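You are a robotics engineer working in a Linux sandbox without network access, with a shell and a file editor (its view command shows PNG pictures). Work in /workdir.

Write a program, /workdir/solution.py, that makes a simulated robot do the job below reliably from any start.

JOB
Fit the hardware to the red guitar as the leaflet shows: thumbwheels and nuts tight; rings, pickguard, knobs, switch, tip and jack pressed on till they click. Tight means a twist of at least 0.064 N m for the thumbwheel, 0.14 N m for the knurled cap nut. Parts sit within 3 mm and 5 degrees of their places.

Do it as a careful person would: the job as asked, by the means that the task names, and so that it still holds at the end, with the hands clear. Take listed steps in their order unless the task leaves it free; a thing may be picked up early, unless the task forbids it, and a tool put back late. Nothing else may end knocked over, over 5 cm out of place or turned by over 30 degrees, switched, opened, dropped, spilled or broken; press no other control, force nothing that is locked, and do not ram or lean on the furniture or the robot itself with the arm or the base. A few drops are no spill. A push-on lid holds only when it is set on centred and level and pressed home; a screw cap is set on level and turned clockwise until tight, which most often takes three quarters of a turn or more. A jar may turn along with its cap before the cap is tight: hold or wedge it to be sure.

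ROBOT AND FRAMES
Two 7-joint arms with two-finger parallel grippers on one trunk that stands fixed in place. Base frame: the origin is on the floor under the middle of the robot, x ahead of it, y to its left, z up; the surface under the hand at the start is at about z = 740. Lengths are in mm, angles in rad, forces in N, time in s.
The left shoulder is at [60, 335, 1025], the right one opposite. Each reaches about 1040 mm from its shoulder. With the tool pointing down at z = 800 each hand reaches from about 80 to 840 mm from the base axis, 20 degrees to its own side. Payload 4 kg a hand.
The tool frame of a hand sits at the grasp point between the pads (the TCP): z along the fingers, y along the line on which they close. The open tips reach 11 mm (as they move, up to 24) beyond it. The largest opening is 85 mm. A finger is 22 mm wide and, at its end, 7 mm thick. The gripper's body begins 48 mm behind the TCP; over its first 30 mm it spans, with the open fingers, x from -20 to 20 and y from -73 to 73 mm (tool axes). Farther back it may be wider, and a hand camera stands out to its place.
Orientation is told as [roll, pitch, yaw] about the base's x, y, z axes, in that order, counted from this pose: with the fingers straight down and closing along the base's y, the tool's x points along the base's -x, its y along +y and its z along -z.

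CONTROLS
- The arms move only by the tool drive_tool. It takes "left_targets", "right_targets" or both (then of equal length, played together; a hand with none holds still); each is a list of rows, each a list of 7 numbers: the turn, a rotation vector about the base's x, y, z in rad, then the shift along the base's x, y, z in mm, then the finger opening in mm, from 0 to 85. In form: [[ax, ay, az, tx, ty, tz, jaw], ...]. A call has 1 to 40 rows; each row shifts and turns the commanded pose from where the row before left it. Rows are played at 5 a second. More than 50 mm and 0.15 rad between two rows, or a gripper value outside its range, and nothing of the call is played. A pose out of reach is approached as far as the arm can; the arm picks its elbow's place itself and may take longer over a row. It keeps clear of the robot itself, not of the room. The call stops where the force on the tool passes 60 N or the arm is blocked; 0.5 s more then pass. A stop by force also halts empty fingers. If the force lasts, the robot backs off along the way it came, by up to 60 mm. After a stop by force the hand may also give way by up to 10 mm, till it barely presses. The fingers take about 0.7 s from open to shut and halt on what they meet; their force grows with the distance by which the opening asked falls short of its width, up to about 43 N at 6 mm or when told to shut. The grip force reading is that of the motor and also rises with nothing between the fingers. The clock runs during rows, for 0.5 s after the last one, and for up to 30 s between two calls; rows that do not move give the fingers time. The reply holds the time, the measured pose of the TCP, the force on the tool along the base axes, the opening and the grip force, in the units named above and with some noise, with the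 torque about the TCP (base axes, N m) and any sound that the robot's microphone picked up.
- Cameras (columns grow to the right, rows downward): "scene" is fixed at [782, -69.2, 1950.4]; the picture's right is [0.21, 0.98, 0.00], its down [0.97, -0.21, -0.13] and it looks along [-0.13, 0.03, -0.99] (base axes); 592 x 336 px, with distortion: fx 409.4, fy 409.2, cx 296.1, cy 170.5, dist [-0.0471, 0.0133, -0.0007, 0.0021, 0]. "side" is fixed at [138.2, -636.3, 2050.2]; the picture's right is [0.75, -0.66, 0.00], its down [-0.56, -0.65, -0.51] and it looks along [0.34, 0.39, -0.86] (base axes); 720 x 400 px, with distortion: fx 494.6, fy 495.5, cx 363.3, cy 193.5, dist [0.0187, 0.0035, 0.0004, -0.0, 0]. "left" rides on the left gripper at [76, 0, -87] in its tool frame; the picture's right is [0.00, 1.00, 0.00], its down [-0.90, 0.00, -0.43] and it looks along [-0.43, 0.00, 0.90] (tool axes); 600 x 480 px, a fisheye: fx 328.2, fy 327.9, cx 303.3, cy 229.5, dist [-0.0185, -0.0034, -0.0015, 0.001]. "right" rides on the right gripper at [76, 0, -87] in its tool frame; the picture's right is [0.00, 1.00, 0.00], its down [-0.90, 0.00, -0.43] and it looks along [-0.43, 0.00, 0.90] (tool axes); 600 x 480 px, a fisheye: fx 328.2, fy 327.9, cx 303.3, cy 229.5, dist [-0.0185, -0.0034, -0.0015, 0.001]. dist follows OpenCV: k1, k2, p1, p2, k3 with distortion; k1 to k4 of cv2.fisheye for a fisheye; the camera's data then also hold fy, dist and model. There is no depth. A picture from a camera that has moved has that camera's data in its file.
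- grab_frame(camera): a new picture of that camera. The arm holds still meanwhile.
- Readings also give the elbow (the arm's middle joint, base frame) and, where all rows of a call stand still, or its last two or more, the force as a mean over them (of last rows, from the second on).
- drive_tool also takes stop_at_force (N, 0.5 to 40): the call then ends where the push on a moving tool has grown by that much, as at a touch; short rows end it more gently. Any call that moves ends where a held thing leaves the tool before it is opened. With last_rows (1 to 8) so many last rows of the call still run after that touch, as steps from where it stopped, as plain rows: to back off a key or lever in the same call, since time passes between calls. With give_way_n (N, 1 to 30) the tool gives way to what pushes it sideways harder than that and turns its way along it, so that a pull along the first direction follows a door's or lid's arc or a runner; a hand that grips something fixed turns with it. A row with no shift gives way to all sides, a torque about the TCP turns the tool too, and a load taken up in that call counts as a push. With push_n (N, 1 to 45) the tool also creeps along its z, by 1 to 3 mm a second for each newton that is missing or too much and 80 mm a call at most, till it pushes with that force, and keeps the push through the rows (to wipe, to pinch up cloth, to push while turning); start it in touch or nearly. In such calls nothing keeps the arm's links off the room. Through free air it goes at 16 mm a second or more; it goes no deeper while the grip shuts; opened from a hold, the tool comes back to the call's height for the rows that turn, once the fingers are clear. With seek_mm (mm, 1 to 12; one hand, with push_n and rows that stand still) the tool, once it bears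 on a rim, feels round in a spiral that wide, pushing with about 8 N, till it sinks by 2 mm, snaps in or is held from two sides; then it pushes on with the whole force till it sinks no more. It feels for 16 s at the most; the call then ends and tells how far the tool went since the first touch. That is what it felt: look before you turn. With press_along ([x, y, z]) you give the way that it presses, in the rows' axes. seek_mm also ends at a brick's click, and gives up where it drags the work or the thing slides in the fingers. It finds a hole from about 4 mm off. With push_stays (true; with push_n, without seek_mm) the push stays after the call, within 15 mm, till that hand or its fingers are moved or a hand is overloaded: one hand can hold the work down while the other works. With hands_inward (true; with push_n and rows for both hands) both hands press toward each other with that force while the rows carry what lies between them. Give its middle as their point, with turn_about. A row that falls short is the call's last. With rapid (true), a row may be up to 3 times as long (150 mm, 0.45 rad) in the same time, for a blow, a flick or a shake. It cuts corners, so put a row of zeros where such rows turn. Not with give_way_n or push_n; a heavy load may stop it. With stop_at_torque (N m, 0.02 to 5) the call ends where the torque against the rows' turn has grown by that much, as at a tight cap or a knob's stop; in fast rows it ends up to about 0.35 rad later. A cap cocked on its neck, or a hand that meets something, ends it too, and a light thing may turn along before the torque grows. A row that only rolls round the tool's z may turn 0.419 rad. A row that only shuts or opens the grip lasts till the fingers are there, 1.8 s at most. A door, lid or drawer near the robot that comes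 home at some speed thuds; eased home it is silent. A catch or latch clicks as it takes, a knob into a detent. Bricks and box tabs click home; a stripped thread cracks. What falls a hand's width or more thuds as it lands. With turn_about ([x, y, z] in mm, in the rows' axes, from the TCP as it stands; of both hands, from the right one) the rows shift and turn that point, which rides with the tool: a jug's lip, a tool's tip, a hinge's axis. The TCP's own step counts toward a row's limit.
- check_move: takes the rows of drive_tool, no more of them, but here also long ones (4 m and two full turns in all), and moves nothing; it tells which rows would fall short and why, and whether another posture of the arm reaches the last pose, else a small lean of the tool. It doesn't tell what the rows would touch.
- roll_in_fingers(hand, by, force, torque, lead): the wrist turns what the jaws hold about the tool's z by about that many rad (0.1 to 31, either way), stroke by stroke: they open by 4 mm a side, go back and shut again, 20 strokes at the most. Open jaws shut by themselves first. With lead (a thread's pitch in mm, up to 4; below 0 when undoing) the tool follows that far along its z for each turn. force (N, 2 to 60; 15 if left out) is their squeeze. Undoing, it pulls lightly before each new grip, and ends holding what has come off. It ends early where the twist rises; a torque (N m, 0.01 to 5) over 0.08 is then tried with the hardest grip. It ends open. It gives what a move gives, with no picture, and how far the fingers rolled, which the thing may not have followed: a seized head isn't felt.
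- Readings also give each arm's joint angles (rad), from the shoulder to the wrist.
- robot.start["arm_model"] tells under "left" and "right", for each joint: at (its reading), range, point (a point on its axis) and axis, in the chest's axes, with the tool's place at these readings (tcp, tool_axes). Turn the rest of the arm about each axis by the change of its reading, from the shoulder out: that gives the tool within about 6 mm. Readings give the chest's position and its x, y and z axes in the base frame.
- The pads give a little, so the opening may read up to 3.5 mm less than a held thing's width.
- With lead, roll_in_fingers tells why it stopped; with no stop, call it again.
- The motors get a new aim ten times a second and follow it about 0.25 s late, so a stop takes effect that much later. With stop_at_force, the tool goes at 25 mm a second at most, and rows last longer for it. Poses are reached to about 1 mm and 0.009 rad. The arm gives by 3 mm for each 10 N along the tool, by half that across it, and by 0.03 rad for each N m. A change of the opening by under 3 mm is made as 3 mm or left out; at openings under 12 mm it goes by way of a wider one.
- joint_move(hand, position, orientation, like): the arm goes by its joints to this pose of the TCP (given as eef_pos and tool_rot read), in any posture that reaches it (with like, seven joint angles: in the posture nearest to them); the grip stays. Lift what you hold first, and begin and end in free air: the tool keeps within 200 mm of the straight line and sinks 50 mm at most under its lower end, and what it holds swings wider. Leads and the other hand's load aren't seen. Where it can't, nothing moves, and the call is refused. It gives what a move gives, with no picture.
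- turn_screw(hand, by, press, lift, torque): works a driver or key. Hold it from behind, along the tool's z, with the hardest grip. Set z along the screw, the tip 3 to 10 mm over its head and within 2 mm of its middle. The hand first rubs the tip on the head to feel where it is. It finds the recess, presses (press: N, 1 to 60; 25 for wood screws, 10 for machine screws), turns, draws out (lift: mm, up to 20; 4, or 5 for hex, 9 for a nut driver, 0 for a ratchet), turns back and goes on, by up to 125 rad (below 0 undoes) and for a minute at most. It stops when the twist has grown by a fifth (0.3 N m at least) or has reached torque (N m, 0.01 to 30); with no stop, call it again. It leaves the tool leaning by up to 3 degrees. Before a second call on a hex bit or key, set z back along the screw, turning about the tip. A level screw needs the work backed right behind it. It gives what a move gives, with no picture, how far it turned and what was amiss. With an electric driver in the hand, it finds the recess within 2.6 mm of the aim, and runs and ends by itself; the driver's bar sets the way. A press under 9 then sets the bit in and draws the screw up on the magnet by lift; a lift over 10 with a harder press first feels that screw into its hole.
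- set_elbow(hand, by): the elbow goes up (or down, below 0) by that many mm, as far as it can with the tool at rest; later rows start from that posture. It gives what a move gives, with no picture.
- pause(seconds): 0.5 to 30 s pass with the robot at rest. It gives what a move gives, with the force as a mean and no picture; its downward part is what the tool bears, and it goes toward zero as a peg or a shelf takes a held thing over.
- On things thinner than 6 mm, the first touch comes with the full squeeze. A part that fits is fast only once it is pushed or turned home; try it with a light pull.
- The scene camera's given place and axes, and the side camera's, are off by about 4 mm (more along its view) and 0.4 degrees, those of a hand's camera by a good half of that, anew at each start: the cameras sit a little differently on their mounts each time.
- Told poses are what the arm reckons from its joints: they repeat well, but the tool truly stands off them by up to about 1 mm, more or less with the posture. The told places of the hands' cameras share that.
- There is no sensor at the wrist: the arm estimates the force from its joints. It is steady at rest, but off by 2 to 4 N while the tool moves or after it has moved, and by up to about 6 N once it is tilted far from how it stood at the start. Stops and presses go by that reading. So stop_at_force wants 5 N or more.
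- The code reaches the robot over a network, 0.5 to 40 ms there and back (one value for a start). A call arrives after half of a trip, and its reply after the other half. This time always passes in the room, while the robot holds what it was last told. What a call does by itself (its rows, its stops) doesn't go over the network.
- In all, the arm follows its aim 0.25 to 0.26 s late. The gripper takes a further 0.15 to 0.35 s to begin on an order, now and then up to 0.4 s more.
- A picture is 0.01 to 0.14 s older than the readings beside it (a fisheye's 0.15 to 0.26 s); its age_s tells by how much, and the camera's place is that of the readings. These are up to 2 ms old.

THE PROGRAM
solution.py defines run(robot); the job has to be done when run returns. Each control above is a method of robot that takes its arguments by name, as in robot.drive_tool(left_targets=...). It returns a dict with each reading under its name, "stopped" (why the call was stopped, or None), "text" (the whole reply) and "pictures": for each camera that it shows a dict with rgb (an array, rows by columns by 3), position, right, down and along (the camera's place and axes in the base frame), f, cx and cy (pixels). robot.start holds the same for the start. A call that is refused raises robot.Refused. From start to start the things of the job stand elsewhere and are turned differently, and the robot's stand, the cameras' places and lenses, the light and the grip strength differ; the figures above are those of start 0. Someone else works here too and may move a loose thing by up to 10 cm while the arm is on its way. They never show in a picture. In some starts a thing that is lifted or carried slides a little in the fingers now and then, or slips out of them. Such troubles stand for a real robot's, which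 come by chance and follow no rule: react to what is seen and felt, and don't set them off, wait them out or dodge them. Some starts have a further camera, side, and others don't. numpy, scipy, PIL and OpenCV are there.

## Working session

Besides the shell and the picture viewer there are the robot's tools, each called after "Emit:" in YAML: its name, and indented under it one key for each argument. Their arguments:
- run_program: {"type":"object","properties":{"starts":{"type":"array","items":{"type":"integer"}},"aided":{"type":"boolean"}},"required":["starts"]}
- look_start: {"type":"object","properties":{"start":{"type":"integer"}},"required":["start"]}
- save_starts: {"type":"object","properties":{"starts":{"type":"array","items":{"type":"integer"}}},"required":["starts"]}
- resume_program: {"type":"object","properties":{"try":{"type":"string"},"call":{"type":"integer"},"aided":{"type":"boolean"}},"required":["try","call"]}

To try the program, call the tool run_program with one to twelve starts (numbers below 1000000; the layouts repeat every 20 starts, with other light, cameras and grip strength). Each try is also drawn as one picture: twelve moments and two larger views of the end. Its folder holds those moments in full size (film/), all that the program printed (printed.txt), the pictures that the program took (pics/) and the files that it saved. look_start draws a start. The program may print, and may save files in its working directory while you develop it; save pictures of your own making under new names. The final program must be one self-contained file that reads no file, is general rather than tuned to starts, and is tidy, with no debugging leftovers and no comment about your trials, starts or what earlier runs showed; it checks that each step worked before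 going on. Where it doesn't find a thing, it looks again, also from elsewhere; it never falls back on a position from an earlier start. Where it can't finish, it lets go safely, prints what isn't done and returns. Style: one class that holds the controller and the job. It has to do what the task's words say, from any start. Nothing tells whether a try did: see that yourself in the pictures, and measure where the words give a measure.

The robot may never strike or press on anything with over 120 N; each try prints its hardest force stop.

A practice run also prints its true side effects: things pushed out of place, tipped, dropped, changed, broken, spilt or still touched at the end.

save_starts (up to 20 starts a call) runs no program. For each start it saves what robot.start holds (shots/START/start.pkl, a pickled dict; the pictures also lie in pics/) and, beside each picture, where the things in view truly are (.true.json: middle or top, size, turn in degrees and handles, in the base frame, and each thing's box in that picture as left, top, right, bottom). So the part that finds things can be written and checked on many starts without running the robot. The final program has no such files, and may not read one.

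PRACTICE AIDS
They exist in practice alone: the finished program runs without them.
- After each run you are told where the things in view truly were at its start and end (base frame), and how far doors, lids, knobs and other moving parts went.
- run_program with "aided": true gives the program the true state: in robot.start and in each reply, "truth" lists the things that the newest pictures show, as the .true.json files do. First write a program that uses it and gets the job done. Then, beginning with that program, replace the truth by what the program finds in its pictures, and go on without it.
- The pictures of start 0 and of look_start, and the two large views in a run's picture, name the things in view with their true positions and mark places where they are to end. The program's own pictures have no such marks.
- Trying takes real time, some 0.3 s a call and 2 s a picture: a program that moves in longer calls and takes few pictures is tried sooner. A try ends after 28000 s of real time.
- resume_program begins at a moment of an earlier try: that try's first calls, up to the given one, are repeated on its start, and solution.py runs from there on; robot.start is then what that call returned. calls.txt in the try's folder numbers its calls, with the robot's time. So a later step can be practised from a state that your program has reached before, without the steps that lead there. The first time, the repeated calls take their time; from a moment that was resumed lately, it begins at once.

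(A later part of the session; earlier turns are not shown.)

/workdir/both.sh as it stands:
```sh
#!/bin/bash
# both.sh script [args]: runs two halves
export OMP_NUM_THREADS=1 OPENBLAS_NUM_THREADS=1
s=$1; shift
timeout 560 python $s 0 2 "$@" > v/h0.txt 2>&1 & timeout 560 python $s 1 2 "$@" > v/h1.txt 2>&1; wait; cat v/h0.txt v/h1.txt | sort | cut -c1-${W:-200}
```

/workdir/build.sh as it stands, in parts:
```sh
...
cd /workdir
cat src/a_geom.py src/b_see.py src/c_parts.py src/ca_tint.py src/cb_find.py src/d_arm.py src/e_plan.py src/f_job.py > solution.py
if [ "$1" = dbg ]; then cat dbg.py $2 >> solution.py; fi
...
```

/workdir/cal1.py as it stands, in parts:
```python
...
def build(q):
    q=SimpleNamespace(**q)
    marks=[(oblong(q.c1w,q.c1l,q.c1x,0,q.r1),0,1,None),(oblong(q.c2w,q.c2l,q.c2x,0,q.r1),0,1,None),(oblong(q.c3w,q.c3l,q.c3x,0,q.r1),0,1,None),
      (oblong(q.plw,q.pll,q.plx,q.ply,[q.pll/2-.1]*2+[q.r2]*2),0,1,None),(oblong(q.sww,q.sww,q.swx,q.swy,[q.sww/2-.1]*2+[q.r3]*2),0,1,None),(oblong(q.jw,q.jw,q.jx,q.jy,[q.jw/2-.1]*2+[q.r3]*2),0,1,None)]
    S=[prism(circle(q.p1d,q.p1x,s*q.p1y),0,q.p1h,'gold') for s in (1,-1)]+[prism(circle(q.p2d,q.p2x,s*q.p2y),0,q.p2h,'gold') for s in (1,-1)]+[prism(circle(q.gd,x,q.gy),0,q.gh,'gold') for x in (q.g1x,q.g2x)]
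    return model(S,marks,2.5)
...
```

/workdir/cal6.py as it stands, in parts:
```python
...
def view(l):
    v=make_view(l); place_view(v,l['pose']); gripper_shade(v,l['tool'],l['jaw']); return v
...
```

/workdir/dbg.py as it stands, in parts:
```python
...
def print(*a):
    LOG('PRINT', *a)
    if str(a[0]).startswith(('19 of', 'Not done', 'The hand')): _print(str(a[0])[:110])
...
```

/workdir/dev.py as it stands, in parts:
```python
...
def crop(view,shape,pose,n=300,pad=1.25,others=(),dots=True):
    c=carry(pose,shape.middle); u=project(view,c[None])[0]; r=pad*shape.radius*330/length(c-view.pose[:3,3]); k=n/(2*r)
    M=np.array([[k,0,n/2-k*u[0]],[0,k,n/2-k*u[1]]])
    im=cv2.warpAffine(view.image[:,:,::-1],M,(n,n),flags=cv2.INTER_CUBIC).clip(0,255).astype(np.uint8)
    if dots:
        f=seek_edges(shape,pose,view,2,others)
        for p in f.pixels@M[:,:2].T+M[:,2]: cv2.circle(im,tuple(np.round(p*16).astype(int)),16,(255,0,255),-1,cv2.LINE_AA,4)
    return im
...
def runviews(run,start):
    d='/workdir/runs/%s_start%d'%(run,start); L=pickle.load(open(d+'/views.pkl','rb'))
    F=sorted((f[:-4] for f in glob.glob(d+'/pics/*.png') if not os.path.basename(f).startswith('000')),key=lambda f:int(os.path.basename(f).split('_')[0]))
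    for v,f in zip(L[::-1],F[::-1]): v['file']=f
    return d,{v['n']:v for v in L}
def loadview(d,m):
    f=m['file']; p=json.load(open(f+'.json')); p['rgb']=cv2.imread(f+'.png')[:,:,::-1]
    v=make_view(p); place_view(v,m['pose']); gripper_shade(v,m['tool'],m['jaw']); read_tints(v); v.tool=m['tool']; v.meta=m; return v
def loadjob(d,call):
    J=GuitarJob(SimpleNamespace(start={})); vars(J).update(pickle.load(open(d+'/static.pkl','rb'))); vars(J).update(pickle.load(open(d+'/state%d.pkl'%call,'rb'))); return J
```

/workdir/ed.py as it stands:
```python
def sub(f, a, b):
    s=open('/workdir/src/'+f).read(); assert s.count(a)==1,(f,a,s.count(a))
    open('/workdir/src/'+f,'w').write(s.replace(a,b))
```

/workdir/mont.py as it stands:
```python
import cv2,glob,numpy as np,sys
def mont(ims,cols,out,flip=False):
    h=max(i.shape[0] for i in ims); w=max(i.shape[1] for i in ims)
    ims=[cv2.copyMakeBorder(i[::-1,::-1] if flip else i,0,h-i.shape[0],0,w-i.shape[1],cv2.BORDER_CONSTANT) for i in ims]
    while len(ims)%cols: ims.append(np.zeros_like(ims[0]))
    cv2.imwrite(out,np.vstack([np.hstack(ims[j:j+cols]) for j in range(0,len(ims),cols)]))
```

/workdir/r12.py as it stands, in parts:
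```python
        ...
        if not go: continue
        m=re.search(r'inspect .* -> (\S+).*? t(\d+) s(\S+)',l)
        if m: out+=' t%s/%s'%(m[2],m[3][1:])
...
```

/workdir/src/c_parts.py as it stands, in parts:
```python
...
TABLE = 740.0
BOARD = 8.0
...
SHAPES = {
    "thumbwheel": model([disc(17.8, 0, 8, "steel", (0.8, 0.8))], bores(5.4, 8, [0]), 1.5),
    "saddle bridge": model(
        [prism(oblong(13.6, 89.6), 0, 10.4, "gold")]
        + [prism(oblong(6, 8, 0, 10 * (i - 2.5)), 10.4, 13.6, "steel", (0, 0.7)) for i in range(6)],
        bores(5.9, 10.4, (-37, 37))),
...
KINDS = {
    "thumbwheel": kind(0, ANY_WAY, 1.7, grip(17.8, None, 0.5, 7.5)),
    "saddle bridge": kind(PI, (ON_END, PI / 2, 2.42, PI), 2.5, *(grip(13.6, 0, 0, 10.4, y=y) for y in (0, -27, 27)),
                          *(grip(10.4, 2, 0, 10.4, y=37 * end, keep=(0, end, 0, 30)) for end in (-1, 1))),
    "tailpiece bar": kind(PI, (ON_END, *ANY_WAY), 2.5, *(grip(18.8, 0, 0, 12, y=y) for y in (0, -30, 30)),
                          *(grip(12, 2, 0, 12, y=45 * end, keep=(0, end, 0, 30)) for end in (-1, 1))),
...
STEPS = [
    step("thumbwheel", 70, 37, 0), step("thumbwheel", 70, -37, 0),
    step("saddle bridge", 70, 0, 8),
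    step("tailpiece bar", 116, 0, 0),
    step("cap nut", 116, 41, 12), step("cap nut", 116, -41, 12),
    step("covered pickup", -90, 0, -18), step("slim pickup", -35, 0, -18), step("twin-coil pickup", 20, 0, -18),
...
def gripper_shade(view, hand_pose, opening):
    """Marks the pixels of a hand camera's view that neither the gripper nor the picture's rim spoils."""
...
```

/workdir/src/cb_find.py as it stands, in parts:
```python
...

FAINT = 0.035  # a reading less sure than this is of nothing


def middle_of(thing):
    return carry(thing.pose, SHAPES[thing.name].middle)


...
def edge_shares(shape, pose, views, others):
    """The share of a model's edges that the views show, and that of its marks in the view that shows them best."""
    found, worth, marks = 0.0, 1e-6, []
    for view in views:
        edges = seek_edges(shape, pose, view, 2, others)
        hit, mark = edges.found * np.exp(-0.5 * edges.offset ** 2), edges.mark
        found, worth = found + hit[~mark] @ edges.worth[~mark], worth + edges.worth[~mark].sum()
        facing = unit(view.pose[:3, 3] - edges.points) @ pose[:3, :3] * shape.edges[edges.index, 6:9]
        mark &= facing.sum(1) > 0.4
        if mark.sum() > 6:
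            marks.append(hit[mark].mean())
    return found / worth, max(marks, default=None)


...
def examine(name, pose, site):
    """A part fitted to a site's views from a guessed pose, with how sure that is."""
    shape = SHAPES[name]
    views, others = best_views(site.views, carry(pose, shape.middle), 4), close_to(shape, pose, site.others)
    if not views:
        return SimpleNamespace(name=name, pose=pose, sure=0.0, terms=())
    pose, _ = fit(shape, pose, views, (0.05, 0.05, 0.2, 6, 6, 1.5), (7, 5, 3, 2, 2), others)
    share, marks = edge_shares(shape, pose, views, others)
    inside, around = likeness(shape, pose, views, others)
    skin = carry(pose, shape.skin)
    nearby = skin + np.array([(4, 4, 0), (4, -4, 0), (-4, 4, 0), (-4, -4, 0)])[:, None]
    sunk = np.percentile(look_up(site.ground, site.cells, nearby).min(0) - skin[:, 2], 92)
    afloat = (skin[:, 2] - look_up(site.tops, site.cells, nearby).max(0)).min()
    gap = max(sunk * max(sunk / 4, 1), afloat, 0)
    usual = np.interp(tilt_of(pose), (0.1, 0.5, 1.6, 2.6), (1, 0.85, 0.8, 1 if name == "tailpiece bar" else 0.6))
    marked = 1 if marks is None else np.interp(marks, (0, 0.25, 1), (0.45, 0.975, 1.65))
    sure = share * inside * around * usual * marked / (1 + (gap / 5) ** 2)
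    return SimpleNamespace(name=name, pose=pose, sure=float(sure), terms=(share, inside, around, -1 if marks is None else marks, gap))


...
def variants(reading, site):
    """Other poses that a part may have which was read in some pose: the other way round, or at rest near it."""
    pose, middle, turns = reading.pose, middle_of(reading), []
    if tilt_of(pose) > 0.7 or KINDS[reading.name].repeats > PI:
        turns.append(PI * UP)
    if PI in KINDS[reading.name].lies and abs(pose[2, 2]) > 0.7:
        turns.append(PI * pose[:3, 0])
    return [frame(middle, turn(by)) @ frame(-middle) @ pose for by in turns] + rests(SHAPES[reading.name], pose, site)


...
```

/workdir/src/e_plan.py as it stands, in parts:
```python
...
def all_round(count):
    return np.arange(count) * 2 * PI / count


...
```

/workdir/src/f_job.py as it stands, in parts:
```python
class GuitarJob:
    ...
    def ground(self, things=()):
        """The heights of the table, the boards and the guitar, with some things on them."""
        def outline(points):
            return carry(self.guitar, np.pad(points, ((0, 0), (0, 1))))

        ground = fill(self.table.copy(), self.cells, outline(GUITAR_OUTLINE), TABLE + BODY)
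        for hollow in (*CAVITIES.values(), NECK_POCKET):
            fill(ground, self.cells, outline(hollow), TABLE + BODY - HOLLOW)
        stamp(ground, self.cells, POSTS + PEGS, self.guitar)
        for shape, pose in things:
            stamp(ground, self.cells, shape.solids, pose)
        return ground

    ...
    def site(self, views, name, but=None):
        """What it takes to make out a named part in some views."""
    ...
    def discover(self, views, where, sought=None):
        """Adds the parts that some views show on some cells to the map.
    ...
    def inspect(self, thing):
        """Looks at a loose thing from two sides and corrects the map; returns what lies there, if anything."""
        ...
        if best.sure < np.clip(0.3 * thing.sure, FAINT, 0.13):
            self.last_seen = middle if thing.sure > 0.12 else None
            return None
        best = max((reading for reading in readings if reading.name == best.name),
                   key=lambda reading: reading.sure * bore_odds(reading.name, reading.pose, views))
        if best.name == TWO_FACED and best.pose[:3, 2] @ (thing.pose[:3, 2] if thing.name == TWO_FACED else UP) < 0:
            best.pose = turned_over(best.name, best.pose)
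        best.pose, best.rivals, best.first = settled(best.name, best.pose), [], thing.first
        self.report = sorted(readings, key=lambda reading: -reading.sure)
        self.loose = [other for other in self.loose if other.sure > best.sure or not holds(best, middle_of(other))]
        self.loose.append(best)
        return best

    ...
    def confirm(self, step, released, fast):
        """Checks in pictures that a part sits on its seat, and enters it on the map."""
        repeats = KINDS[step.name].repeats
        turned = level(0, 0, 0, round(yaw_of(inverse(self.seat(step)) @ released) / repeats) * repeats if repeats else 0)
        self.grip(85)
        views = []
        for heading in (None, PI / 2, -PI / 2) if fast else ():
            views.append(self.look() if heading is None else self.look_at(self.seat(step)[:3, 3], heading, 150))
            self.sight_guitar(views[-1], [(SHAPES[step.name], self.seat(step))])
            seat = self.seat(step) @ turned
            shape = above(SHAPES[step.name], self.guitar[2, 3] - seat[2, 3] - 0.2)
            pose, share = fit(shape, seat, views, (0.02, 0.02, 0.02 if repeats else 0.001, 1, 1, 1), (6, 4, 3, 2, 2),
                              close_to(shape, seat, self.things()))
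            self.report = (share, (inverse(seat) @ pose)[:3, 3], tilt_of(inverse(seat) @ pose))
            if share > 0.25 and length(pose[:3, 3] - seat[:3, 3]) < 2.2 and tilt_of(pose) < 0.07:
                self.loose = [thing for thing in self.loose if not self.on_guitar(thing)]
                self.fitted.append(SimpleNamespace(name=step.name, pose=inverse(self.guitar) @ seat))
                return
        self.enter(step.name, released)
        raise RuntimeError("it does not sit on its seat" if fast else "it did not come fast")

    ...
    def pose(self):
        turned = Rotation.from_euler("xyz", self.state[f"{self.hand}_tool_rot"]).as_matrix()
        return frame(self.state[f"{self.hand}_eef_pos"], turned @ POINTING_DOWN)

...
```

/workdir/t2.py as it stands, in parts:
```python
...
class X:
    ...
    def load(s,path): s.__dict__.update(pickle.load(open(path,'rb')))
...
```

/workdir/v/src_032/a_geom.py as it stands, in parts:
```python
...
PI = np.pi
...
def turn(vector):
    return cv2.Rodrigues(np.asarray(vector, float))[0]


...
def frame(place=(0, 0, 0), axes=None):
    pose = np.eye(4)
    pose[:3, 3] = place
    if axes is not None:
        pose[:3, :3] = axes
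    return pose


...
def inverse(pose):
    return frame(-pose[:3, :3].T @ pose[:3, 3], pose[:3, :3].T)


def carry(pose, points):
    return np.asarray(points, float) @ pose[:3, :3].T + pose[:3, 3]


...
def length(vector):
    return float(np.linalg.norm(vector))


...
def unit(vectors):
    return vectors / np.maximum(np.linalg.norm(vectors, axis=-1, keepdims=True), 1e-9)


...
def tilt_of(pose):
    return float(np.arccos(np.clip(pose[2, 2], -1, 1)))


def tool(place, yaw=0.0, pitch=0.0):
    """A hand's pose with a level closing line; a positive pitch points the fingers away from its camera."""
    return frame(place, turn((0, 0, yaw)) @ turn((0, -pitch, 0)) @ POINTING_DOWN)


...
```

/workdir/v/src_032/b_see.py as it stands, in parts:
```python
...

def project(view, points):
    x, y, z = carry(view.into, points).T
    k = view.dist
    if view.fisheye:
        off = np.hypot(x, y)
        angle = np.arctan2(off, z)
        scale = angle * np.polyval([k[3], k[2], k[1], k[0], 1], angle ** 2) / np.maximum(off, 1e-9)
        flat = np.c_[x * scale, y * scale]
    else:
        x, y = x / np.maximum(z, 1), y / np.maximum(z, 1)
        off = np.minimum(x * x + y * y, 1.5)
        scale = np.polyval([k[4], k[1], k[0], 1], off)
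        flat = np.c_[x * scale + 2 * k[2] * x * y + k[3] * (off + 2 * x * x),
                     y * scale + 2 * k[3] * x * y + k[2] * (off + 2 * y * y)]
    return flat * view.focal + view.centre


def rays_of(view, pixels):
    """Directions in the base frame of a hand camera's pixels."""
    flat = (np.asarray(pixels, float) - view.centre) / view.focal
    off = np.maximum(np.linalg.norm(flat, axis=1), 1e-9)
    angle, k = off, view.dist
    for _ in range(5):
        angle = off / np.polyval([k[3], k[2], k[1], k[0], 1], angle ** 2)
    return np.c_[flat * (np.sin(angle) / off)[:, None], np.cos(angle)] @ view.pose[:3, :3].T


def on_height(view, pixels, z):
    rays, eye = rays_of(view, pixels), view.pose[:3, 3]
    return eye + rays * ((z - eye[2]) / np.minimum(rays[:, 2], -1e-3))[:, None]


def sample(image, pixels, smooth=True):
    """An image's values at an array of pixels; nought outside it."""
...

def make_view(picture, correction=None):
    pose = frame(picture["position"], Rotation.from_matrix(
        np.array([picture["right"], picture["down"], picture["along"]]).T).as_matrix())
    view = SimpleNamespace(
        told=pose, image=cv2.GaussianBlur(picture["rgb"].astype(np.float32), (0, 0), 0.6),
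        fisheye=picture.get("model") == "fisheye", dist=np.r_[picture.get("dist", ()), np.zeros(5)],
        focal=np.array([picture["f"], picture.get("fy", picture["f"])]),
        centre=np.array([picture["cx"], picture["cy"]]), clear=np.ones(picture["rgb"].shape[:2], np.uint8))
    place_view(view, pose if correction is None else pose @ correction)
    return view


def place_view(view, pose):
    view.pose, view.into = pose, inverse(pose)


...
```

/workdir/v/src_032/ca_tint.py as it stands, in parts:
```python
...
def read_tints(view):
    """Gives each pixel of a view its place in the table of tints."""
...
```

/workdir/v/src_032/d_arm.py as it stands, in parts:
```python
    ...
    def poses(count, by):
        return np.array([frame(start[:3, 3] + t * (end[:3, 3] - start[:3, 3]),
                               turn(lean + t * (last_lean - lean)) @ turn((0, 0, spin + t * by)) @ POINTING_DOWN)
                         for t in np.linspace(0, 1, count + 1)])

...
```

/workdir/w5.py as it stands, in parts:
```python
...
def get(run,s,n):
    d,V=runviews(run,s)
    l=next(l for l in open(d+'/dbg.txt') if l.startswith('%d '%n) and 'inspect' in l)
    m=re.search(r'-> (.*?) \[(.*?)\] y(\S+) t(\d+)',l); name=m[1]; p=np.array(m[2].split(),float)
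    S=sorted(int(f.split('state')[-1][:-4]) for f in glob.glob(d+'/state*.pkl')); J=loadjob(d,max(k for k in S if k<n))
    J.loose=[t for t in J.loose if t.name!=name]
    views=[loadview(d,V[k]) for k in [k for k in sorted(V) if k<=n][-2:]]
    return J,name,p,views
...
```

```bash
cd /workdir && python - <<'E'
from ed import sub
sub('cb_find.py','''    found, worth, marks = 0.0, 1e-6, []
''','''    found, worth, marks = 0.0, 1e-6, []
    least_facing = 0.1 if len(shape.marks) > 5 else 0.4  # a row of marks shows even at a grazing angle
''')
sub('cb_find.py','mark &= facing.sum(1) > 0.4','mark &= facing.sum(1) > least_facing')
E
./both.sh w5.py | awk '{print}' | sed -E 's/f[0-9.]+ h[0-9.]+ n[0-9]+//g' | cut -c1-80; grep -E "inspect .*-> pickguard \[[^]]*\] y\S+ t([1-9][0-9]+) " runs/0{29,31,38}_start*/dbg.txt | sed -E 's/runs\///; s/\/dbg.txt//; s/ inspect .* -> / /' | cut -c1-150 | head -40
```

```text
('022', 30, 263) slim   s0.46 |  s0.25 |
('022', 30, 283) slim   s0.74 |  s0.28 |
('023', 56, 428) twin-  s0.34 |  s0.17 |
('029', 102, 390) slim   s0.25 |  s0.12 |
('029', 103, 450) twin-  s0.07 |  s0.00 |
('029', 104, 360) slim   s0.03 |  s0.03 |
('029', 104, 390) slim   s0.43 |  s0.27 |
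('029', 104, 412) slim   s0.41 |  s0.19 |
('029', 104, 456) slim   s0.47 |  s0.25 |
('029', 113, 513) cover  s0.17 |  s0.07 |
('029', 119, 452) twin-  s0.08 |  s0.01 |
('030', 210, 270) slim   s0.37 |  s0.20 |
('031', 120, 595) cover  s0.22 |  s0.16 |
('031', 139, 456) twin-  s0.31 |  s0.15 |
('038', 140, 553) slim   s0.44 |  s0.14 |
('038', 140, 595) slim   s0.54 |  s0.19 |
('038', 140, 721) slim   s0.48 |  s0.15 |
('038', 142, 436) cover  s0.27 |  s0.13 |
('038', 143, 775) cover  s0.27 |  s0.11 |
029_start104:675 1646  pickguard [669.8 452.0 751.4] y-109 t10 s0.58 [7.3 9.8 6.7 5.4 0.3] ['pickg t7 y72 0.13']
031_start120:860 2042  pickguard [812.7 311.6 751.6] y-166 t10 s0.38 [8.0 9.8 6.3 0.5 0.0] ['pickg t8 y14 0.15']
031_start125:573 1528  pickguard [575.2 275.1 749.9] y-29 t11 s0.32 [7.9 4.2 6.9 7.8 4.1] ['pickg t11 y151 0.07']
031_start125:603 1609  pickguard [573.9 275.5 749.5] y-1 t15 s0.07 [3.8 3.0 7.9 1.5 0.0] ['pickg t6 y179 0.06']
031_start125:623 1661  pickguard [569.4 263.9 747.2] y1 t177 s0.18 [7.6 5.7 6.9 -10.0 0.0] ['pickg t179 y-175 0.09']
031_start125:633 1688  pickguard [569.2 264.0 745.8] y166 t180 s0.15 [6.5 5.6 6.8 -10.0 0.0] ['pickg t12 y-178 0.12']
031_start125:643 1724  pickguard [569.1 264.2 747.5] y13 t176 s0.16 [6.8 5.7 6.7 -10.0 0.0] ['pickg t12 y-178 0.13']
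031_start125:653 1762  pickguard [568.7 264.2 747.8] y18 t176 s0.15 [6.6 5.6 6.9 -10.0 0.0] ['pickg t13 y-178 0.13']
031_start125:663 1800  pickguard [569.0 264.0 747.8] y17 t176 s0.15 [6.6 5.6 6.8 -10.0 0.0] ['pickg t12 y-178 0.13']
031_start125:673 1838  pickguard [569.6 264.0 747.4] y-5 t176 s0.16 [6.7 5.7 6.8 -10.0 0.0] ['pickg t13 y-178 0.13']
031_start125:683 1876  pickguard [568.8 264.0 747.8] y24 t176 s0.15 [6.6 5.7 6.9 -10.0 0.0] ['pickg t13 y-178 0.13']
031_start125:693 1914  pickguard [568.9 264.0 747.4] y31 t177 s0.16 [6.7 5.7 6.9 -10.0 0.0] ['pickg t12 y-178 0.13']
031_start125:703 1947  pickguard [569.3 263.5 745.8] y-90 t180 s0.16 [6.7 5.6 6.8 -10.0 0.0] ['pickg t13 y-178 0.12']
031_start125:713 1982  pickguard [569.6 263.7 747.0] y-5 t177 s0.15 [6.5 5.6 7.0 -10.0 0.0] ['pickg t12 y-178 0.12']
031_start125:723 2012  pickguard [569.2 263.6 745.8] y-6 t180 s0.15 [6.4 5.7 7.0 -10.0 0.0] ['pickg t13 y-178 0.13']
031_start125:733 2048  pickguard [569.4 264.3 747.7] y4 t176 s0.15 [6.5 5.6 6.6 -10.0 0.0] ['pickg t13 y-178 0.13']
031_start125:743 2083  pickguard [569.4 264.3 747.6] y4 t176 s0.15 [6.7 5.7 6.6 -10.0 0.0] ['pickg t13 y-178 0.13']
031_start125:753 2119  pickguard [569.5 264.0 747.7] y-10 t176 s0.15 [6.5 5.6 6.7 -10.0 0.0] ['pickg t12 y-178 0.14']
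031_start125:763 2155  pickguard [569.2 264.2 746.9] y-2 t177 s0.15 [6.4 5.6 6.8 -10.0 0.0] ['pickg t13 y-178 0.13']
031_start125:775 2196  pickguard [569.2 264.0 747.1] y-1 t177 s0.15 [6.7 5.6 6.7 -10.0 0.0] ['pickg t12 y2 0.13']
031_start125:785 2232  pickguard [568.8 264.1 747.7] y16 t176 s0.15 [6.7 5.7 6.7 -10.0 0.0] ['pickg t12 y-178 0.13']
031_start125:795 2268  pickguard [569.4 263.9 747.0] y-5 t177 s0.15 [6.4 5.7 7.0 -10.0 0.0] ['pickg t13 y-178 0.13']
031_start125:805 2302  pickguard [569.4 263.6 745.8] y-171 t180 s0.16 [6.5 5.6 7.1 -10.0 0.0] ['pickg t13 y-178 0.13']
031_start125:815 2336  pickguard [568.7 263.9 747.6] y26 t177 s0.15 [6.5 5.6 7.0 -10.0 0.0] ['pickg t12 y-178 0.13']
031_start125:825 2372  pickguard [569.4 263.8 746.8] y7 t178 s0.16 [6.7 5.7 6.9 -10.0 0.0] ['pickg t13 y-178 0.13']
031_start125:835 2403  pickguard [568.4 263.9 747.9] y28 t176 s0.15 [6.3 5.6 7.1 -10.0 0.0] ['pickg t12 y-178 0.14']
031_start125:845 2438  pickguard [568.9 263.9 747.6] y29 t177 s0.16 [6.5 5.7 7.0 -10.0 0.0] ['pickg t13 y-178 0.12']
031_start125:855 2474  pickguard [569.4 264.0 747.2] y1 t177 s0.15 [6.7 5.7 6.7 -10.0 0.0] ['pickg t12 y-178 0.12']
031_start132:547 1440  pickguard [730.9 314.8 749.0] y118 t11 s0.79 [8.5 8.7 7.0 9.1 0.0] ['pickg t10 y-61 0.15']
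031_start135:521 1418  pickguard [657.5 451.9 751.7] y108 t10 s0.64 [7.5 9.3 6.9 6.8 0.0] ['pickg t12 y-71 0.16']
038_start140:185 369  pickguard [813.8 311.2 751.6] y-166 t10 s0.43 [7.1 9.8 5.8 3.9 0.0] ['pickg t10 y13 0.07']
038_start140:209 419  pickguard [499.5 71.1 745.9] y-124 t12 s0.14 [3.8 5.3 6.8 3.3 0.2] ['pickg t179 y23 0.13']
038_start140:229 469  pickguard [499.4 86.5 747.6] y91 t177 s0.15 [6.2 5.5 7.3 -10.0 0.0] ['pickg t3 y72 0.04']
038_start140:292 645  pickguard [774.8 342.4 753.8] y-135 t180 s0.24 [6.3 8.4 7.5 -10.0 0.0] ['pickg t5 y-137 0.16']
038_start141:135 259  pickguard [612.1 367.4 749.9] y-104 t12 s0.73 [8.0 9.7 7.0 7.1 0.0] ['pickg t168 y14 0.13']
038_start141:158 312  pickguard [647.0 443.0 745.8] y-74 t18 s0.31 [5.3 7.9 7.7 3.3 6.5] ['pickg t179 y104 0.24']
038_start141:178 361  pickguard [671.8 450.9 744.2] y-75 t12 s0.36 [6.1 7.6 7.8 3.1 2.3] ['pickg t176 y97 0.23']
038_start141:199 408  pickguard [720.2 461.5 745.6] y-74 t13 s0.31 [5.5 8.3 6.9 3.2 5.9] ['pickg t179 y70 0.22']
038_start141:226 474  pickguard [721.1 459.2 745.3] y-74 t17 s0.31 [5.4 8.1 7.7 2.8 2.5] ['pickg t14 y106 0.11']
038_start141:247 521  pickguard [732.2 468.4 747.9] y92 t176 s0.28 [7.1 8.5 7.7 -10.0 6.7] ['pickg t10 y105 0.15']
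```

```bash
cd /workdir && cat > w6.py <<'E'
from w5 import *
C=[('031',125,573),('031',125,603),('031',125,623),('031',125,633),('038',140,209),('038',140,229),('038',140,292),('038',141,158),('038',141,178),('038',141,199),('038',141,226),('038',141,247)]
k,K=int(sys.argv[1]),int(sys.argv[2])
for c in C[k::K]:
    J,name,p,views=get(*c); site=J.site(views,name); sh=SHAPES[name]
    R=[examine(name,P,site) for y in all_round(12) for t in (0,PI) for P in [frame(p,turn((0,0,y))@turn((t,0,0)))@frame(-sh.middle)]]
    up=max((r for r in R if r.pose[2,2]>0),key=lambda r:r.sure); dn=max((r for r in R if r.pose[2,2]<0),key=lambda r:r.sure)
    t=SimpleNamespace(name=name,pose=up.pose,sure=.3,rivals=[],first=True); J.loose.append(t)
    it=iter(views); J.look_at=lambda *a: next(it); r=J.inspect(t)
    f=lambda r:'t%.0f s%.2f %s'%(np.degrees(tilt_of(r.pose)),r.sure,np.round(r.terms,2))
    print(c,'up',f(up),'dn',f(dn),'->',r and f(r),flush=True)
    cv2.imwrite('v/g%d_%d.png'%c[1:],np.hstack([crop(v,sh,r.pose,250) for v in views]))
E
W=220 ./both.sh w6.py; python -c "
import cv2,glob,numpy as np
I=[cv2.imread(f) for f in sorted(glob.glob('v/g1[0-9][0-9]_*.png'))]
cv2.imwrite('v/a.png',np.vstack([np.hstack(I[i:i+2]) for i in range(0,len(I),2)]))"
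```

```text
('031', 125, 573) up t11 s0.33 [0.78 0.42 0.71 0.82 0.52] dn t174 s0.02 [ 0.17  0.34  0.52 -1.    0.  ] -> t11 s0.32 [0.79 0.42 0.69 0.79 0.64]
('031', 125, 603) up t7 s0.04 [0.29 0.31 0.54 0.16 0.96] dn t177 s0.02 [ 0.18  0.32  0.59 -1.    1.51] -> t180 s0.16 [ 0.67  0.54  0.73 -1.    0.  ]
('031', 125, 623) up t4 s0.07 [0.43 0.45 0.62 0.22 3.65] dn t180 s0.15 [ 0.71  0.54  0.64 -1.    0.  ] -> t180 s0.15 [ 0.71  0.54  0.64 -1.    0.  ]
('031', 125, 633) up t5 s0.05 [0.43 0.46 0.62 0.23 6.12] dn t180 s0.15 [ 0.69  0.55  0.65 -1.    0.  ] -> t180 s0.15 [ 0.69  0.55  0.67 -1.    0.  ]
('038', 140, 209) up t4 s0.04 [0.45 0.53 0.66 0.21 8.19] dn t180 s0.17 [ 0.78  0.62  0.6  -1.    0.  ] -> t180 s0.17 [ 0.77  0.62  0.61 -1.    0.  ]
('038', 140, 229) up t3 s0.04 [0.15 0.51 0.68 0.19 0.75] dn t179 s0.03 [ 0.15  0.47  0.58 -1.    0.  ] -> t180 s0.19 [ 0.73  0.63  0.7  -1.    0.88]
('038', 140, 292) up t2 s0.07 [0.15 0.74 0.68 0.27 0.  ] dn t179 s0.27 [ 0.68  0.87  0.76 -1.    0.  ] -> t180 s0.29 [ 0.73  0.88  0.75 -1.    0.11]
('038', 141, 158) up t4 s0.08 [0.16 0.73 0.7  0.24 0.16] dn t178 s0.04 [ 0.15  0.74  0.6  -1.    0.38] -> t180 s0.30 [ 0.8   0.89  0.73 -1.    0.75]
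('038', 141, 178) up t1 s0.04 [0.16 0.77 0.65 0.19 4.  ] dn t179 s0.04 [ 0.17  0.68  0.54 -1.    0.59] -> t180 s0.31 [ 0.81  0.9   0.72 -1.    1.01]
('038', 141, 199) up t2 s0.05 [0.12 0.73 0.65 0.17 0.06] dn t176 s0.04 [ 0.17  0.76  0.57 -1.    1.06] -> t180 s0.30 [ 0.76  0.93  0.73 -1.    0.65]
('038', 141, 226) up t0 s0.04 [0.1  0.72 0.68 0.17 0.96] dn t178 s0.05 [ 0.19  0.69  0.58 -1.    0.  ] -> t180 s0.31 [ 0.77  0.91  0.75 -1.    0.76]
('038', 141, 247) up t2 s0.05 [0.12 0.69 0.67 0.24 1.36] dn t178 s0.05 [ 0.2   0.7   0.57 -1.    0.  ] -> t180 s0.30 [ 0.79  0.91  0.73 -1.    0.88]
```

View /workdir/v/a.png

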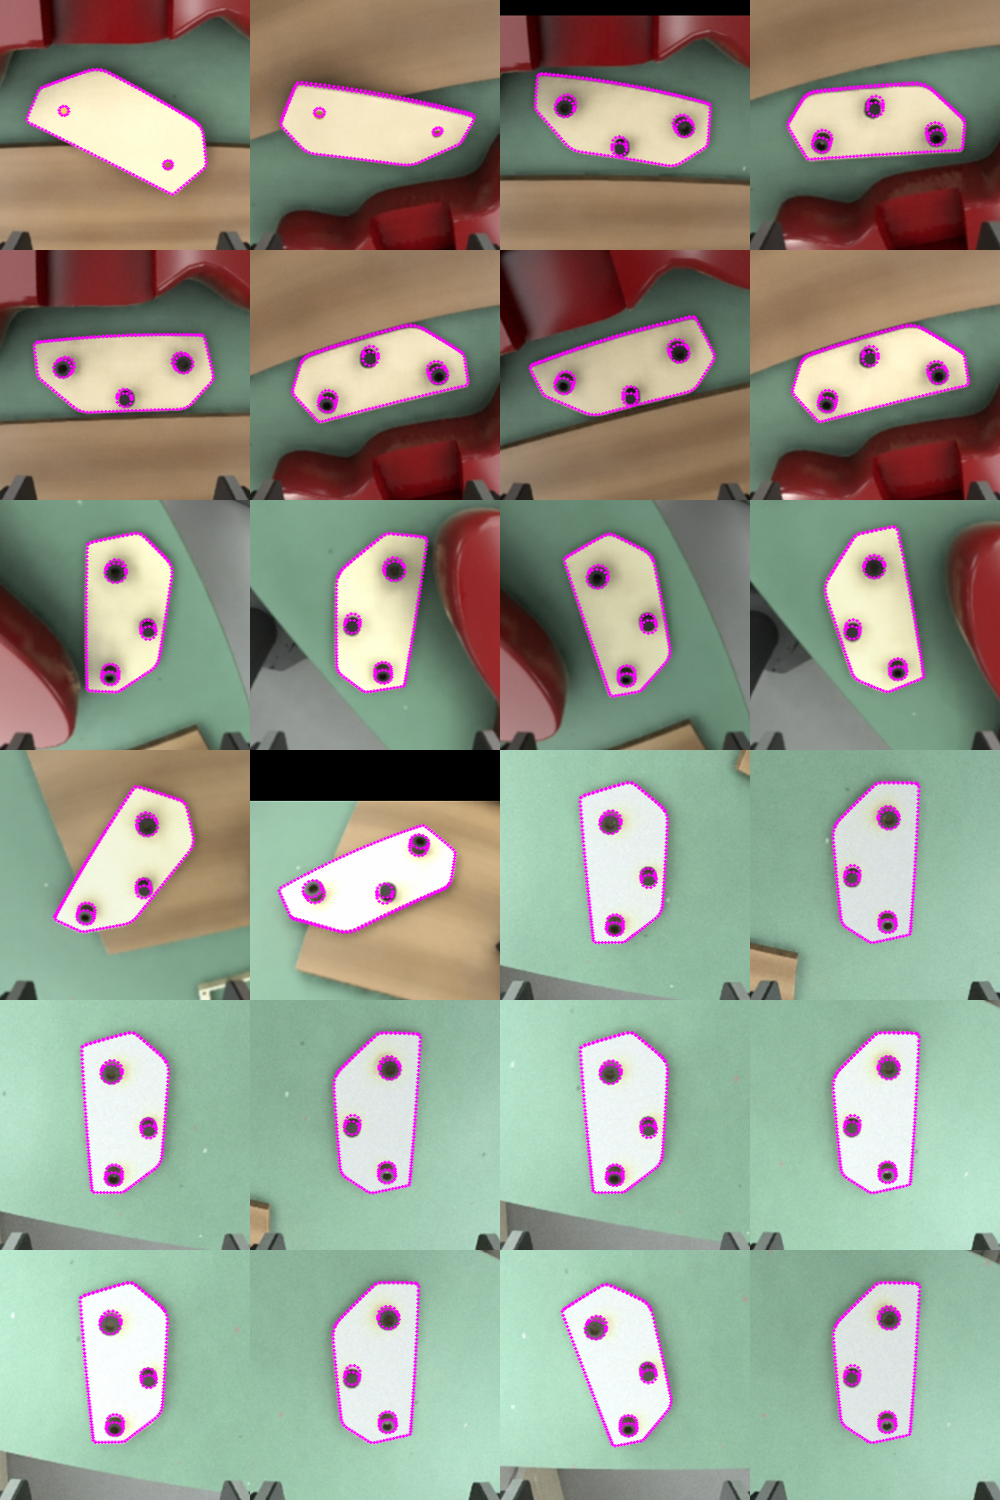

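```bash
cd /workdir && python - <<'E'
from ed import sub
sub('cb_find.py','''    if PI in KINDS[reading.name].lies and abs(pose[2, 2]) > 0.7:
        turns.append(PI * pose[:3, 0])
''','''    if PI in KINDS[reading.name].lies and abs(pose[2, 2]) > 0.7:
        turns += [PI * unit(axis * (1, 1, 0)) for axis in pose[:3, :1 + (KINDS[reading.name].repeats > PI)].T]
''')
sub('cb_find.py','''    usual = np.interp(tilt_of(pose), (0.1, 0.5, 1.6, 2.6), (1, 0.85, 0.8, 1 if name == "tailpiece bar" else 0.6))
''','''    usual = np.interp(tilt_of(pose), (0.1, 0.5, 1.6, 2.6), (1, 0.85, 0.8, 1 if name in PLAIN_UNDERSIDE else 0.6))
''')
sub('cb_find.py','''FAINT = 0.035  # a reading less sure than this is of nothing
''','''FAINT = 0.035  # a reading less sure than this is of nothing
PLAIN_UNDERSIDE = ("tailpiece bar", "pickguard")  # the shapes of these tell when they lie upside down
''')
E
sed -i 's/for y in all_round(12) for t in (0,PI) for P/for y in all_round(24) for t in (.25,-.25) for P/; s/; dn=max.*$//; s/,.dn.,f(dn)//' w6.py; W=220 ./both.sh w6.py
```

```text
('031', 125, 573) up t11 s0.33 [0.77 0.42 0.71 0.82 0.5 ] -> t11 s0.32 [0.79 0.42 0.69 0.8  0.63]
('031', 125, 603) up t15 s0.04 [0.37 0.29 0.56 0.15 0.  ] -> t180 s0.26 [ 0.67  0.54  0.73 -1.    0.  ]
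('031', 125, 623) up t19 s0.09 [0.37 0.44 0.57 0.31 0.24] -> t180 s0.24 [ 0.71  0.54  0.64 -1.    0.  ]
('031', 125, 633) up t13 s0.08 [0.46 0.45 0.6  0.2  2.64] -> t180 s0.25 [ 0.69  0.55  0.67 -1.    0.  ]
('038', 140, 209) up t13 s0.07 [0.46 0.53 0.65 0.26 5.25] -> t180 s0.29 [ 0.77  0.62  0.61 -1.    0.  ]
('038', 140, 229) up t14 s0.18 [0.4  0.53 0.71 0.55 0.03] -> t180 s0.31 [ 0.71  0.62  0.69 -1.    0.02]
('038', 140, 292) up t18 s0.12 [0.31 0.79 0.59 0.34 2.1 ] -> t180 s0.47 [ 0.72  0.88  0.75 -1.    0.  ]
('038', 141, 158) up t15 s0.22 [0.57 0.8  0.73 0.4  3.72] -> t180 s0.51 [ 0.78  0.9   0.72 -1.    0.09]
('038', 141, 178) up t14 s0.21 [0.57 0.81 0.75 0.33 3.93] -> t180 s0.53 [ 0.8   0.9   0.73 -1.    0.32]
('038', 141, 199) up t16 s0.21 [0.55 0.82 0.77 0.19 2.75] -> t180 s0.48 [ 0.74  0.93  0.7  -1.    0.  ]
('038', 141, 226) up t14 s0.20 [0.58 0.81 0.72 0.24 3.68] -> t177 s0.37 [ 0.58  0.91  0.7  -1.    0.  ]
('038', 141, 247) up t13 s0.23 [0.42 0.81 0.72 0.67 2.99] -> t180 s0.50 [ 0.76  0.91  0.72 -1.    0.  ]
```

```bash
cd /workdir && cat o7.py | head -40; ./both.sh u11.py 030
```

```text
import os; os.environ['OMP_NUM_THREADS']=os.environ['OPENBLAS_NUM_THREADS']='1'
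from dev import *
import sys,time
from collections import Counter
from multiprocessing import Pool
cv2.setNumThreads(1)
gm=guitar_model()
def one(s):
    V,T=survey(s); V=V[2:]; t=time.time()
    G,q=find_guitar([V[0]],gm)
    cells=grid(G[:2,3]-(300,740),G[:2,3]+(460,740),2)
    ground,clutter,free=find_ground(V,cells,G)
    body=fill(np.zeros(cells.shape),cells,carry(G,np.pad(GUITAR_OUTLINE,((0,0),(0,1)))),1)
    free=free&(cv2.dilate(body,np.ones((5,5)))==0)
    things=find_parts(V,list(SHAPES),cells,ground,free)
    pickle.dump((G,cells,ground,clutter,things),open('v/found%d.pkl'%s,'wb'))
    c=Counter(r[0].name for r in things)
    out='%d %.0fs miss %s extra %s'%(s,time.time()-t,[n for n in KINDS if c[n]<KINDS[n].count],[(n,[round(r[0].sure,2) for r in things if r[0].name==n]) for n in KINDS if c[n]>KINDS[n].count])
    out+=' low %s'%[(r[0].name,round(r[0].sure,2)) for r in things if r[0].sure<.25]+' lying %s'%[(r[0].name,round(np.degrees(tilt_of(r[0].pose)))) for r in things if tilt_of(r[0].pose)>.5 and 'tip' not in r[0].name]
    for x in T[1:]:
        n=x['name'].replace('knurled ','')
        r=min(things,key=lambda r:length(carry(r[0].pose,SHAPES[r[0].name].middle)-x['centre'])); b=r[0]
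        e=carry(b.pose,SHAPES[b.name].middle)-x['centre']; ti=np.degrees(tilt_of(b.pose))
        if b.name!=n or length(e)>3.5 or abs(ti-x['tilt'])>7: out+='\n     %s tilt %d -> %s %s tilt %.0f %s'%(n,x['tilt'],b.name,e.round(),ti,[(q.name[:6],round(np.degrees(tilt_of(q.pose))),round(float(q.sure),2)) for q in r[:4]])
    return out
for o in Pool(2).imap(one,list(map(int,sys.argv[1:])) or range(20,40)): print(o,flush=True)
z 113 [0.05 0.19 1.  ] [0.2 4.6 1.1]
z 114 [0.06 0.18 1.  ] [0.5 4.5 1.1]
```

```bash
cd /workdir && cat > u13.py <<'E'
"""replay of the survey's discovery; compares with the run's. usage: u13.py k K run"""
from dev import *
import sys,time
from collections import Counter
cv2.setNumThreads(1)
k,K=int(sys.argv[1]),int(sys.argv[2]); want=Counter(s.name for s in STEPS)
for d in sorted(glob.glob('/workdir/runs/%s_start*'%sys.argv[3]))[k::K]:
    s=int(d.split('start')[1]); _,V=runviews(sys.argv[3],s); n0=min(int(f.split('state')[-1][:-4]) for f in glob.glob(d+'/state*.pkl'))
    J=loadjob(d,n0); old=J.loose; J.loose=[]; views=[loadview(d,V[n]) for n in sorted(V) if n<=n0][-16:]
    for v in views: place_view(v,v.tool@J.mounts[v.meta['hand']]); gripper_shade(v,v.tool,v.meta['jaw']); read_tints(v)
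    t0=time.time(); J.discover(views,J.ground()<=TABLE+BOARD); c=Counter(t.name for t in J.loose); o=Counter(t.name for t in old)
    ch=[(t.name,round(t.sure,2),round(np.degrees(tilt_of(t.pose)))) for t in J.loose if not any(q.name==t.name and length(middle_of(q)-middle_of(t))<3 and abs(tilt_of(q.pose)-tilt_of(t.pose))<.2 for q in old)]
    print(s,'%.0fs'%(time.time()-t0),'miss',dict(want-c),'extra',dict(c-want),'| was',dict(want-o),dict(o-want),'changed',ch,flush=True)
E
W=260 ./both.sh u13.py 030
```

```text
200 12s miss {} extra {} | was {} {} changed []
201 15s miss {} extra {'tailpiece bar': 1} | was {} {'tailpiece bar': 1} changed []
202 15s miss {} extra {} | was {} {} changed []
203 18s miss {'pickup ring': 1} extra {'slim pickup': 1} | was {'pickup ring': 1} {'slim pickup': 1} changed [('slim pickup', 0.17, 91)]
204 13s miss {} extra {} | was {} {} changed []
205 15s miss {} extra {} | was {} {} changed []
206 13s miss {} extra {} | was {} {} changed []
207 15s miss {} extra {} | was {} {} changed []
208 18s miss {} extra {} | was {} {} changed []
209 12s miss {} extra {} | was {} {} changed []
210 16s miss {} extra {} | was {} {} changed []
211 13s miss {} extra {} | was {} {} changed []
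```

```bash
cd /workdir && python - <<'E'
from ed import sub
sub('f_job.py','''        self.report = sorted(readings, key=lambda reading: -reading.sure)
''','''        self.report = sorted(readings, key=lambda reading: -reading.sure)  #DBG
''')
sub('f_job.py','''            self.report = (share, (inverse(seat) @ pose)[:3, 3], tilt_of(inverse(seat) @ pose))
''','''            self.report = (share, (inverse(seat) @ pose)[:3, 3], tilt_of(inverse(seat) @ pose))  #DBG
''')
sub('cb_find.py','''        return SimpleNamespace(name=name, pose=pose, sure=0.0, terms=())
''','''        return SimpleNamespace(name=name, pose=pose, sure=0.0, terms=())  #DBG
        return SimpleNamespace(name=name, pose=pose, sure=0.0)
''')
sub('cb_find.py','''    return SimpleNamespace(name=name, pose=pose, sure=float(sure), terms=(share, inside, around, -1 if marks is None else marks, gap))
''','''    return SimpleNamespace(name=name, pose=pose, sure=float(sure), terms=(share, inside, around, -1 if marks is None else marks, gap))  #DBG
    return SimpleNamespace(name=name, pose=pose, sure=float(sure))
''')
sub('b_see.py','''def on_height(view, pixels, z):
    rays, eye = rays_of(view, pixels), view.pose[:3, 3]
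    return eye + rays * ((z - eye[2]) / np.minimum(rays[:, 2], -1e-3))[:, None]


''','')
sub('b_see.py','''def project(view, points):
    x, y, z = carry(view.into, points).T
    k = view.dist
    if view.fisheye:
        off = np.hypot(x, y)
        angle = np.arctan2(off, z)
        scale = angle * np.polyval([k[3], k[2], k[1], k[0], 1], angle ** 2) / np.maximum(off, 1e-9)
        flat = np.c_[x * scale, y * scale]
    else:
        x, y = x / np.maximum(z, 1), y / np.maximum(z, 1)
        off = np.minimum(x * x + y * y, 1.5)
        scale = np.polyval([k[4], k[1], k[0], 1], off)
        flat = np.c_[x * scale + 2 * k[2] * x * y + k[3] * (off + 2 * x * x),
                     y * scale + 2 * k[3] * x * y + k[2] * (off + 2 * y * y)]
    return flat * view.focal + view.centre
''','''def project(view, points):
    """The pixels at which a hand's fisheye camera shows some points."""
    x, y, z = carry(view.into, points).T
    off = np.hypot(x, y)
    angle = np.arctan2(off, z)
    scale = angle * np.polyval(view.lens, angle ** 2) / np.maximum(off, 1e-9)
    return np.c_[x * scale, y * scale] * view.focal + view.centre
''')
sub('b_see.py','''    angle, k = off, view.dist
    for _ in range(5):
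        angle = off / np.polyval([k[3], k[2], k[1], k[0], 1], angle ** 2)
''','''    angle = off
    for _ in range(5):
        angle = off / np.polyval(view.lens, angle ** 2)
''')
sub('b_see.py','''def make_view(picture, correction=None):
    pose = frame(''','''def make_view(picture):
    """A hand camera's picture with its lens, placed where the robot tells that the camera is."""
    pose = frame(''')
sub('b_see.py','''        fisheye=picture.get("model") == "fisheye", dist=np.r_[picture.get("dist", ()), np.zeros(5)],
        focal=np.array([picture["f"], picture.get("fy", picture["f"])]),
''','''        lens=np.r_[1, picture["dist"]][::-1], focal=np.array([picture["f"], picture["fy"]]),
''')
sub('b_see.py','place_view(view, pose if correction is None else pose @ correction)','place_view(view, pose)')
sub('f_job.py','"""The heights of the table, the boards and the guitar, with some things on them."""','"""The heights of the table, the boards and the guitar, and of some shapes with their poses."""')
E
cat >> dev.py <<'E'
def on_height(view, pixels, z):
    rays, eye = rays_of(view, pixels), view.pose[:3, 3]
    return eye + rays * ((z - eye[2]) / np.minimum(rays[:, 2], -1e-3))[:, None]
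E
cat > build.sh <<'E'
#!/bin/bash
# ./build.sh      -> final solution.py ; ./build.sh dbg [extra.py] -> with debug wrapper
cd /workdir
cat src/a_geom.py src/b_see.py src/c_parts.py src/ca_tint.py src/cb_find.py src/d_arm.py src/e_plan.py src/f_job.py > solution.py
if [ "$1" = dbg ]; then cat dbg.py $2 >> solution.py; else sed -i '/#DBG$/d' solution.py; fi
python -m pyflakes solution.py 2>/dev/null; python -c "import ast;ast.parse(open('solution.py').read())"
E
./build.sh; grep -h -E '"(model|dist|fy)"' runs/0*/pics/*_left.png.json runs/030*/pics/*_right.png.json 2>/dev/null | head -2 | cut -c1-400
python - <<'E'
import json,glob,collections
c=collections.Counter()
for f in glob.glob('/workdir/shots/*/pics/*left*.json')+glob.glob('/workdir/shots/*/pics/*right*.json'):
    if 'true' in f: continue
    p=json.load(open(f)); c[(p.get('model'),len(p.get('dist',())),'fy' in p)]+=1
print(c)
E
awk 'length>120{print FILENAME": "FNR": "length": "$0}' src/*.py | grep -v DBG
python - <<'E'
import ast,re
s=open('/workdir/solution.py').read(); t=ast.parse(s)
names=[n.name for n in ast.walk(t) if isinstance(n,ast.FunctionDef)]+[x.id for n in t.body if isinstance(n,ast.Assign) for tt in n.targets for x in ast.walk(tt) if isinstance(x,ast.Name)]
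print('unused',[n for n in names if len(re.findall(r'\b%s\b'%n,s))<2])
E
```

```text
Counter({('fisheye', 4, True): 240})
src/c_parts.py: 182: 124: WALLS = [model([prism(np.array([GUITAR_OUTLINE[i - 1], GUITAR_OUTLINE[i], INSET[i], INSET[i - 1]]), -BODY, -2)], spacing=20)
src/c_parts.py: 189: 121:     return model(POSTS + PEGS, [(outline, 0, 1, None) for name, outline in CAVITIES.items() if name not in covered], 2.5)
src/cb_find.py: 155: 123:                 (middles @ (cells.shape[1], 1))[:, None] + offset, mode="clip").mean(1) for offset in offsets.astype(int)])
src/cb_find.py: 192: 121:     ground = fill(np.full(cells.shape, -np.inf, np.float32), cells, hull_of(cells.places[opened(table > 0.5, 7)]), TABLE)
src/cb_find.py: 222: 121:     return np.clip(2.2 * (behind + 4), 0, 285) * ((along > reach.min() - 4) & (along < reach.max() + 4) & (behind < 290))
src/e_plan.py: 123: 122:                 costs = cost + strain(hand, poses, 70) + 0.1 * (14 - spare) + tightness(scene, poses, opening, hold.width)
src/e_plan.py: 166: 125:             costs = 2.5 * (1 - cover) + 0.03 * np.abs(bites[:, 0]) + 3 * skew + slant_cost(axes) + strain(hand, poses[5], 70)
src/e_plan.py: 205: 126:     if lean not in (0, ON_END) and (abs(line[2]) > 0.1 or KINDS[name].repeats and lean < PI and abs(line @ shape.long) < 0.9):
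src/e_plan.py: 266: 127:                         for plan.spot in spots(hand, name, plan.hold, plan.held, plan.rest, scene, pose[:3, 3], helper)[:60:6]:
src/e_plan.py: 287: 122:     free = ~(buried & ~buried[:, :1]).any((1, 2)) & (look_up(scene.heights, scene.cells, middle + ways).min(1) > low - 14)
src/e_plan.py: 325: 125:         poses = np.vstack([way_between(hand, a, b, twist, 20) for a, b in ((start, first), (first, second), (second, goal))])
src/e_plan.py: 348: 122:             costs.append(3 * np.linalg.norm(back - wanted, axis=1) + 0.015 * further + 2 * hidden + 0.6 * abs(angle - 0.3)
src/f_job.py: 102: 122:             ground=np.maximum(self.ground(things[:len(self.fitted)]), TABLE), tops=np.maximum(self.ground(things), TABLE),
src/f_job.py: 246: 123:         heading = np.arctan2(*thing.pose[1::-1, 2]) if abs(thing.pose[2, 2]) < 0.7 else np.arctan2(*outward[::-1]) - PI / 2
src/f_job.py: 399: 135:             places = [] if rest is None else spots(self.hand, load.name, load.hold, load.held, rest, scene, self.aim[:3, 3], self.hand)
src/f_job.py: 519: 121:         turned = level(0, 0, 0, round(yaw_of(inverse(self.seat(step)) @ released) / repeats) * repeats if repeats else 0)
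unused ['__init__']
```

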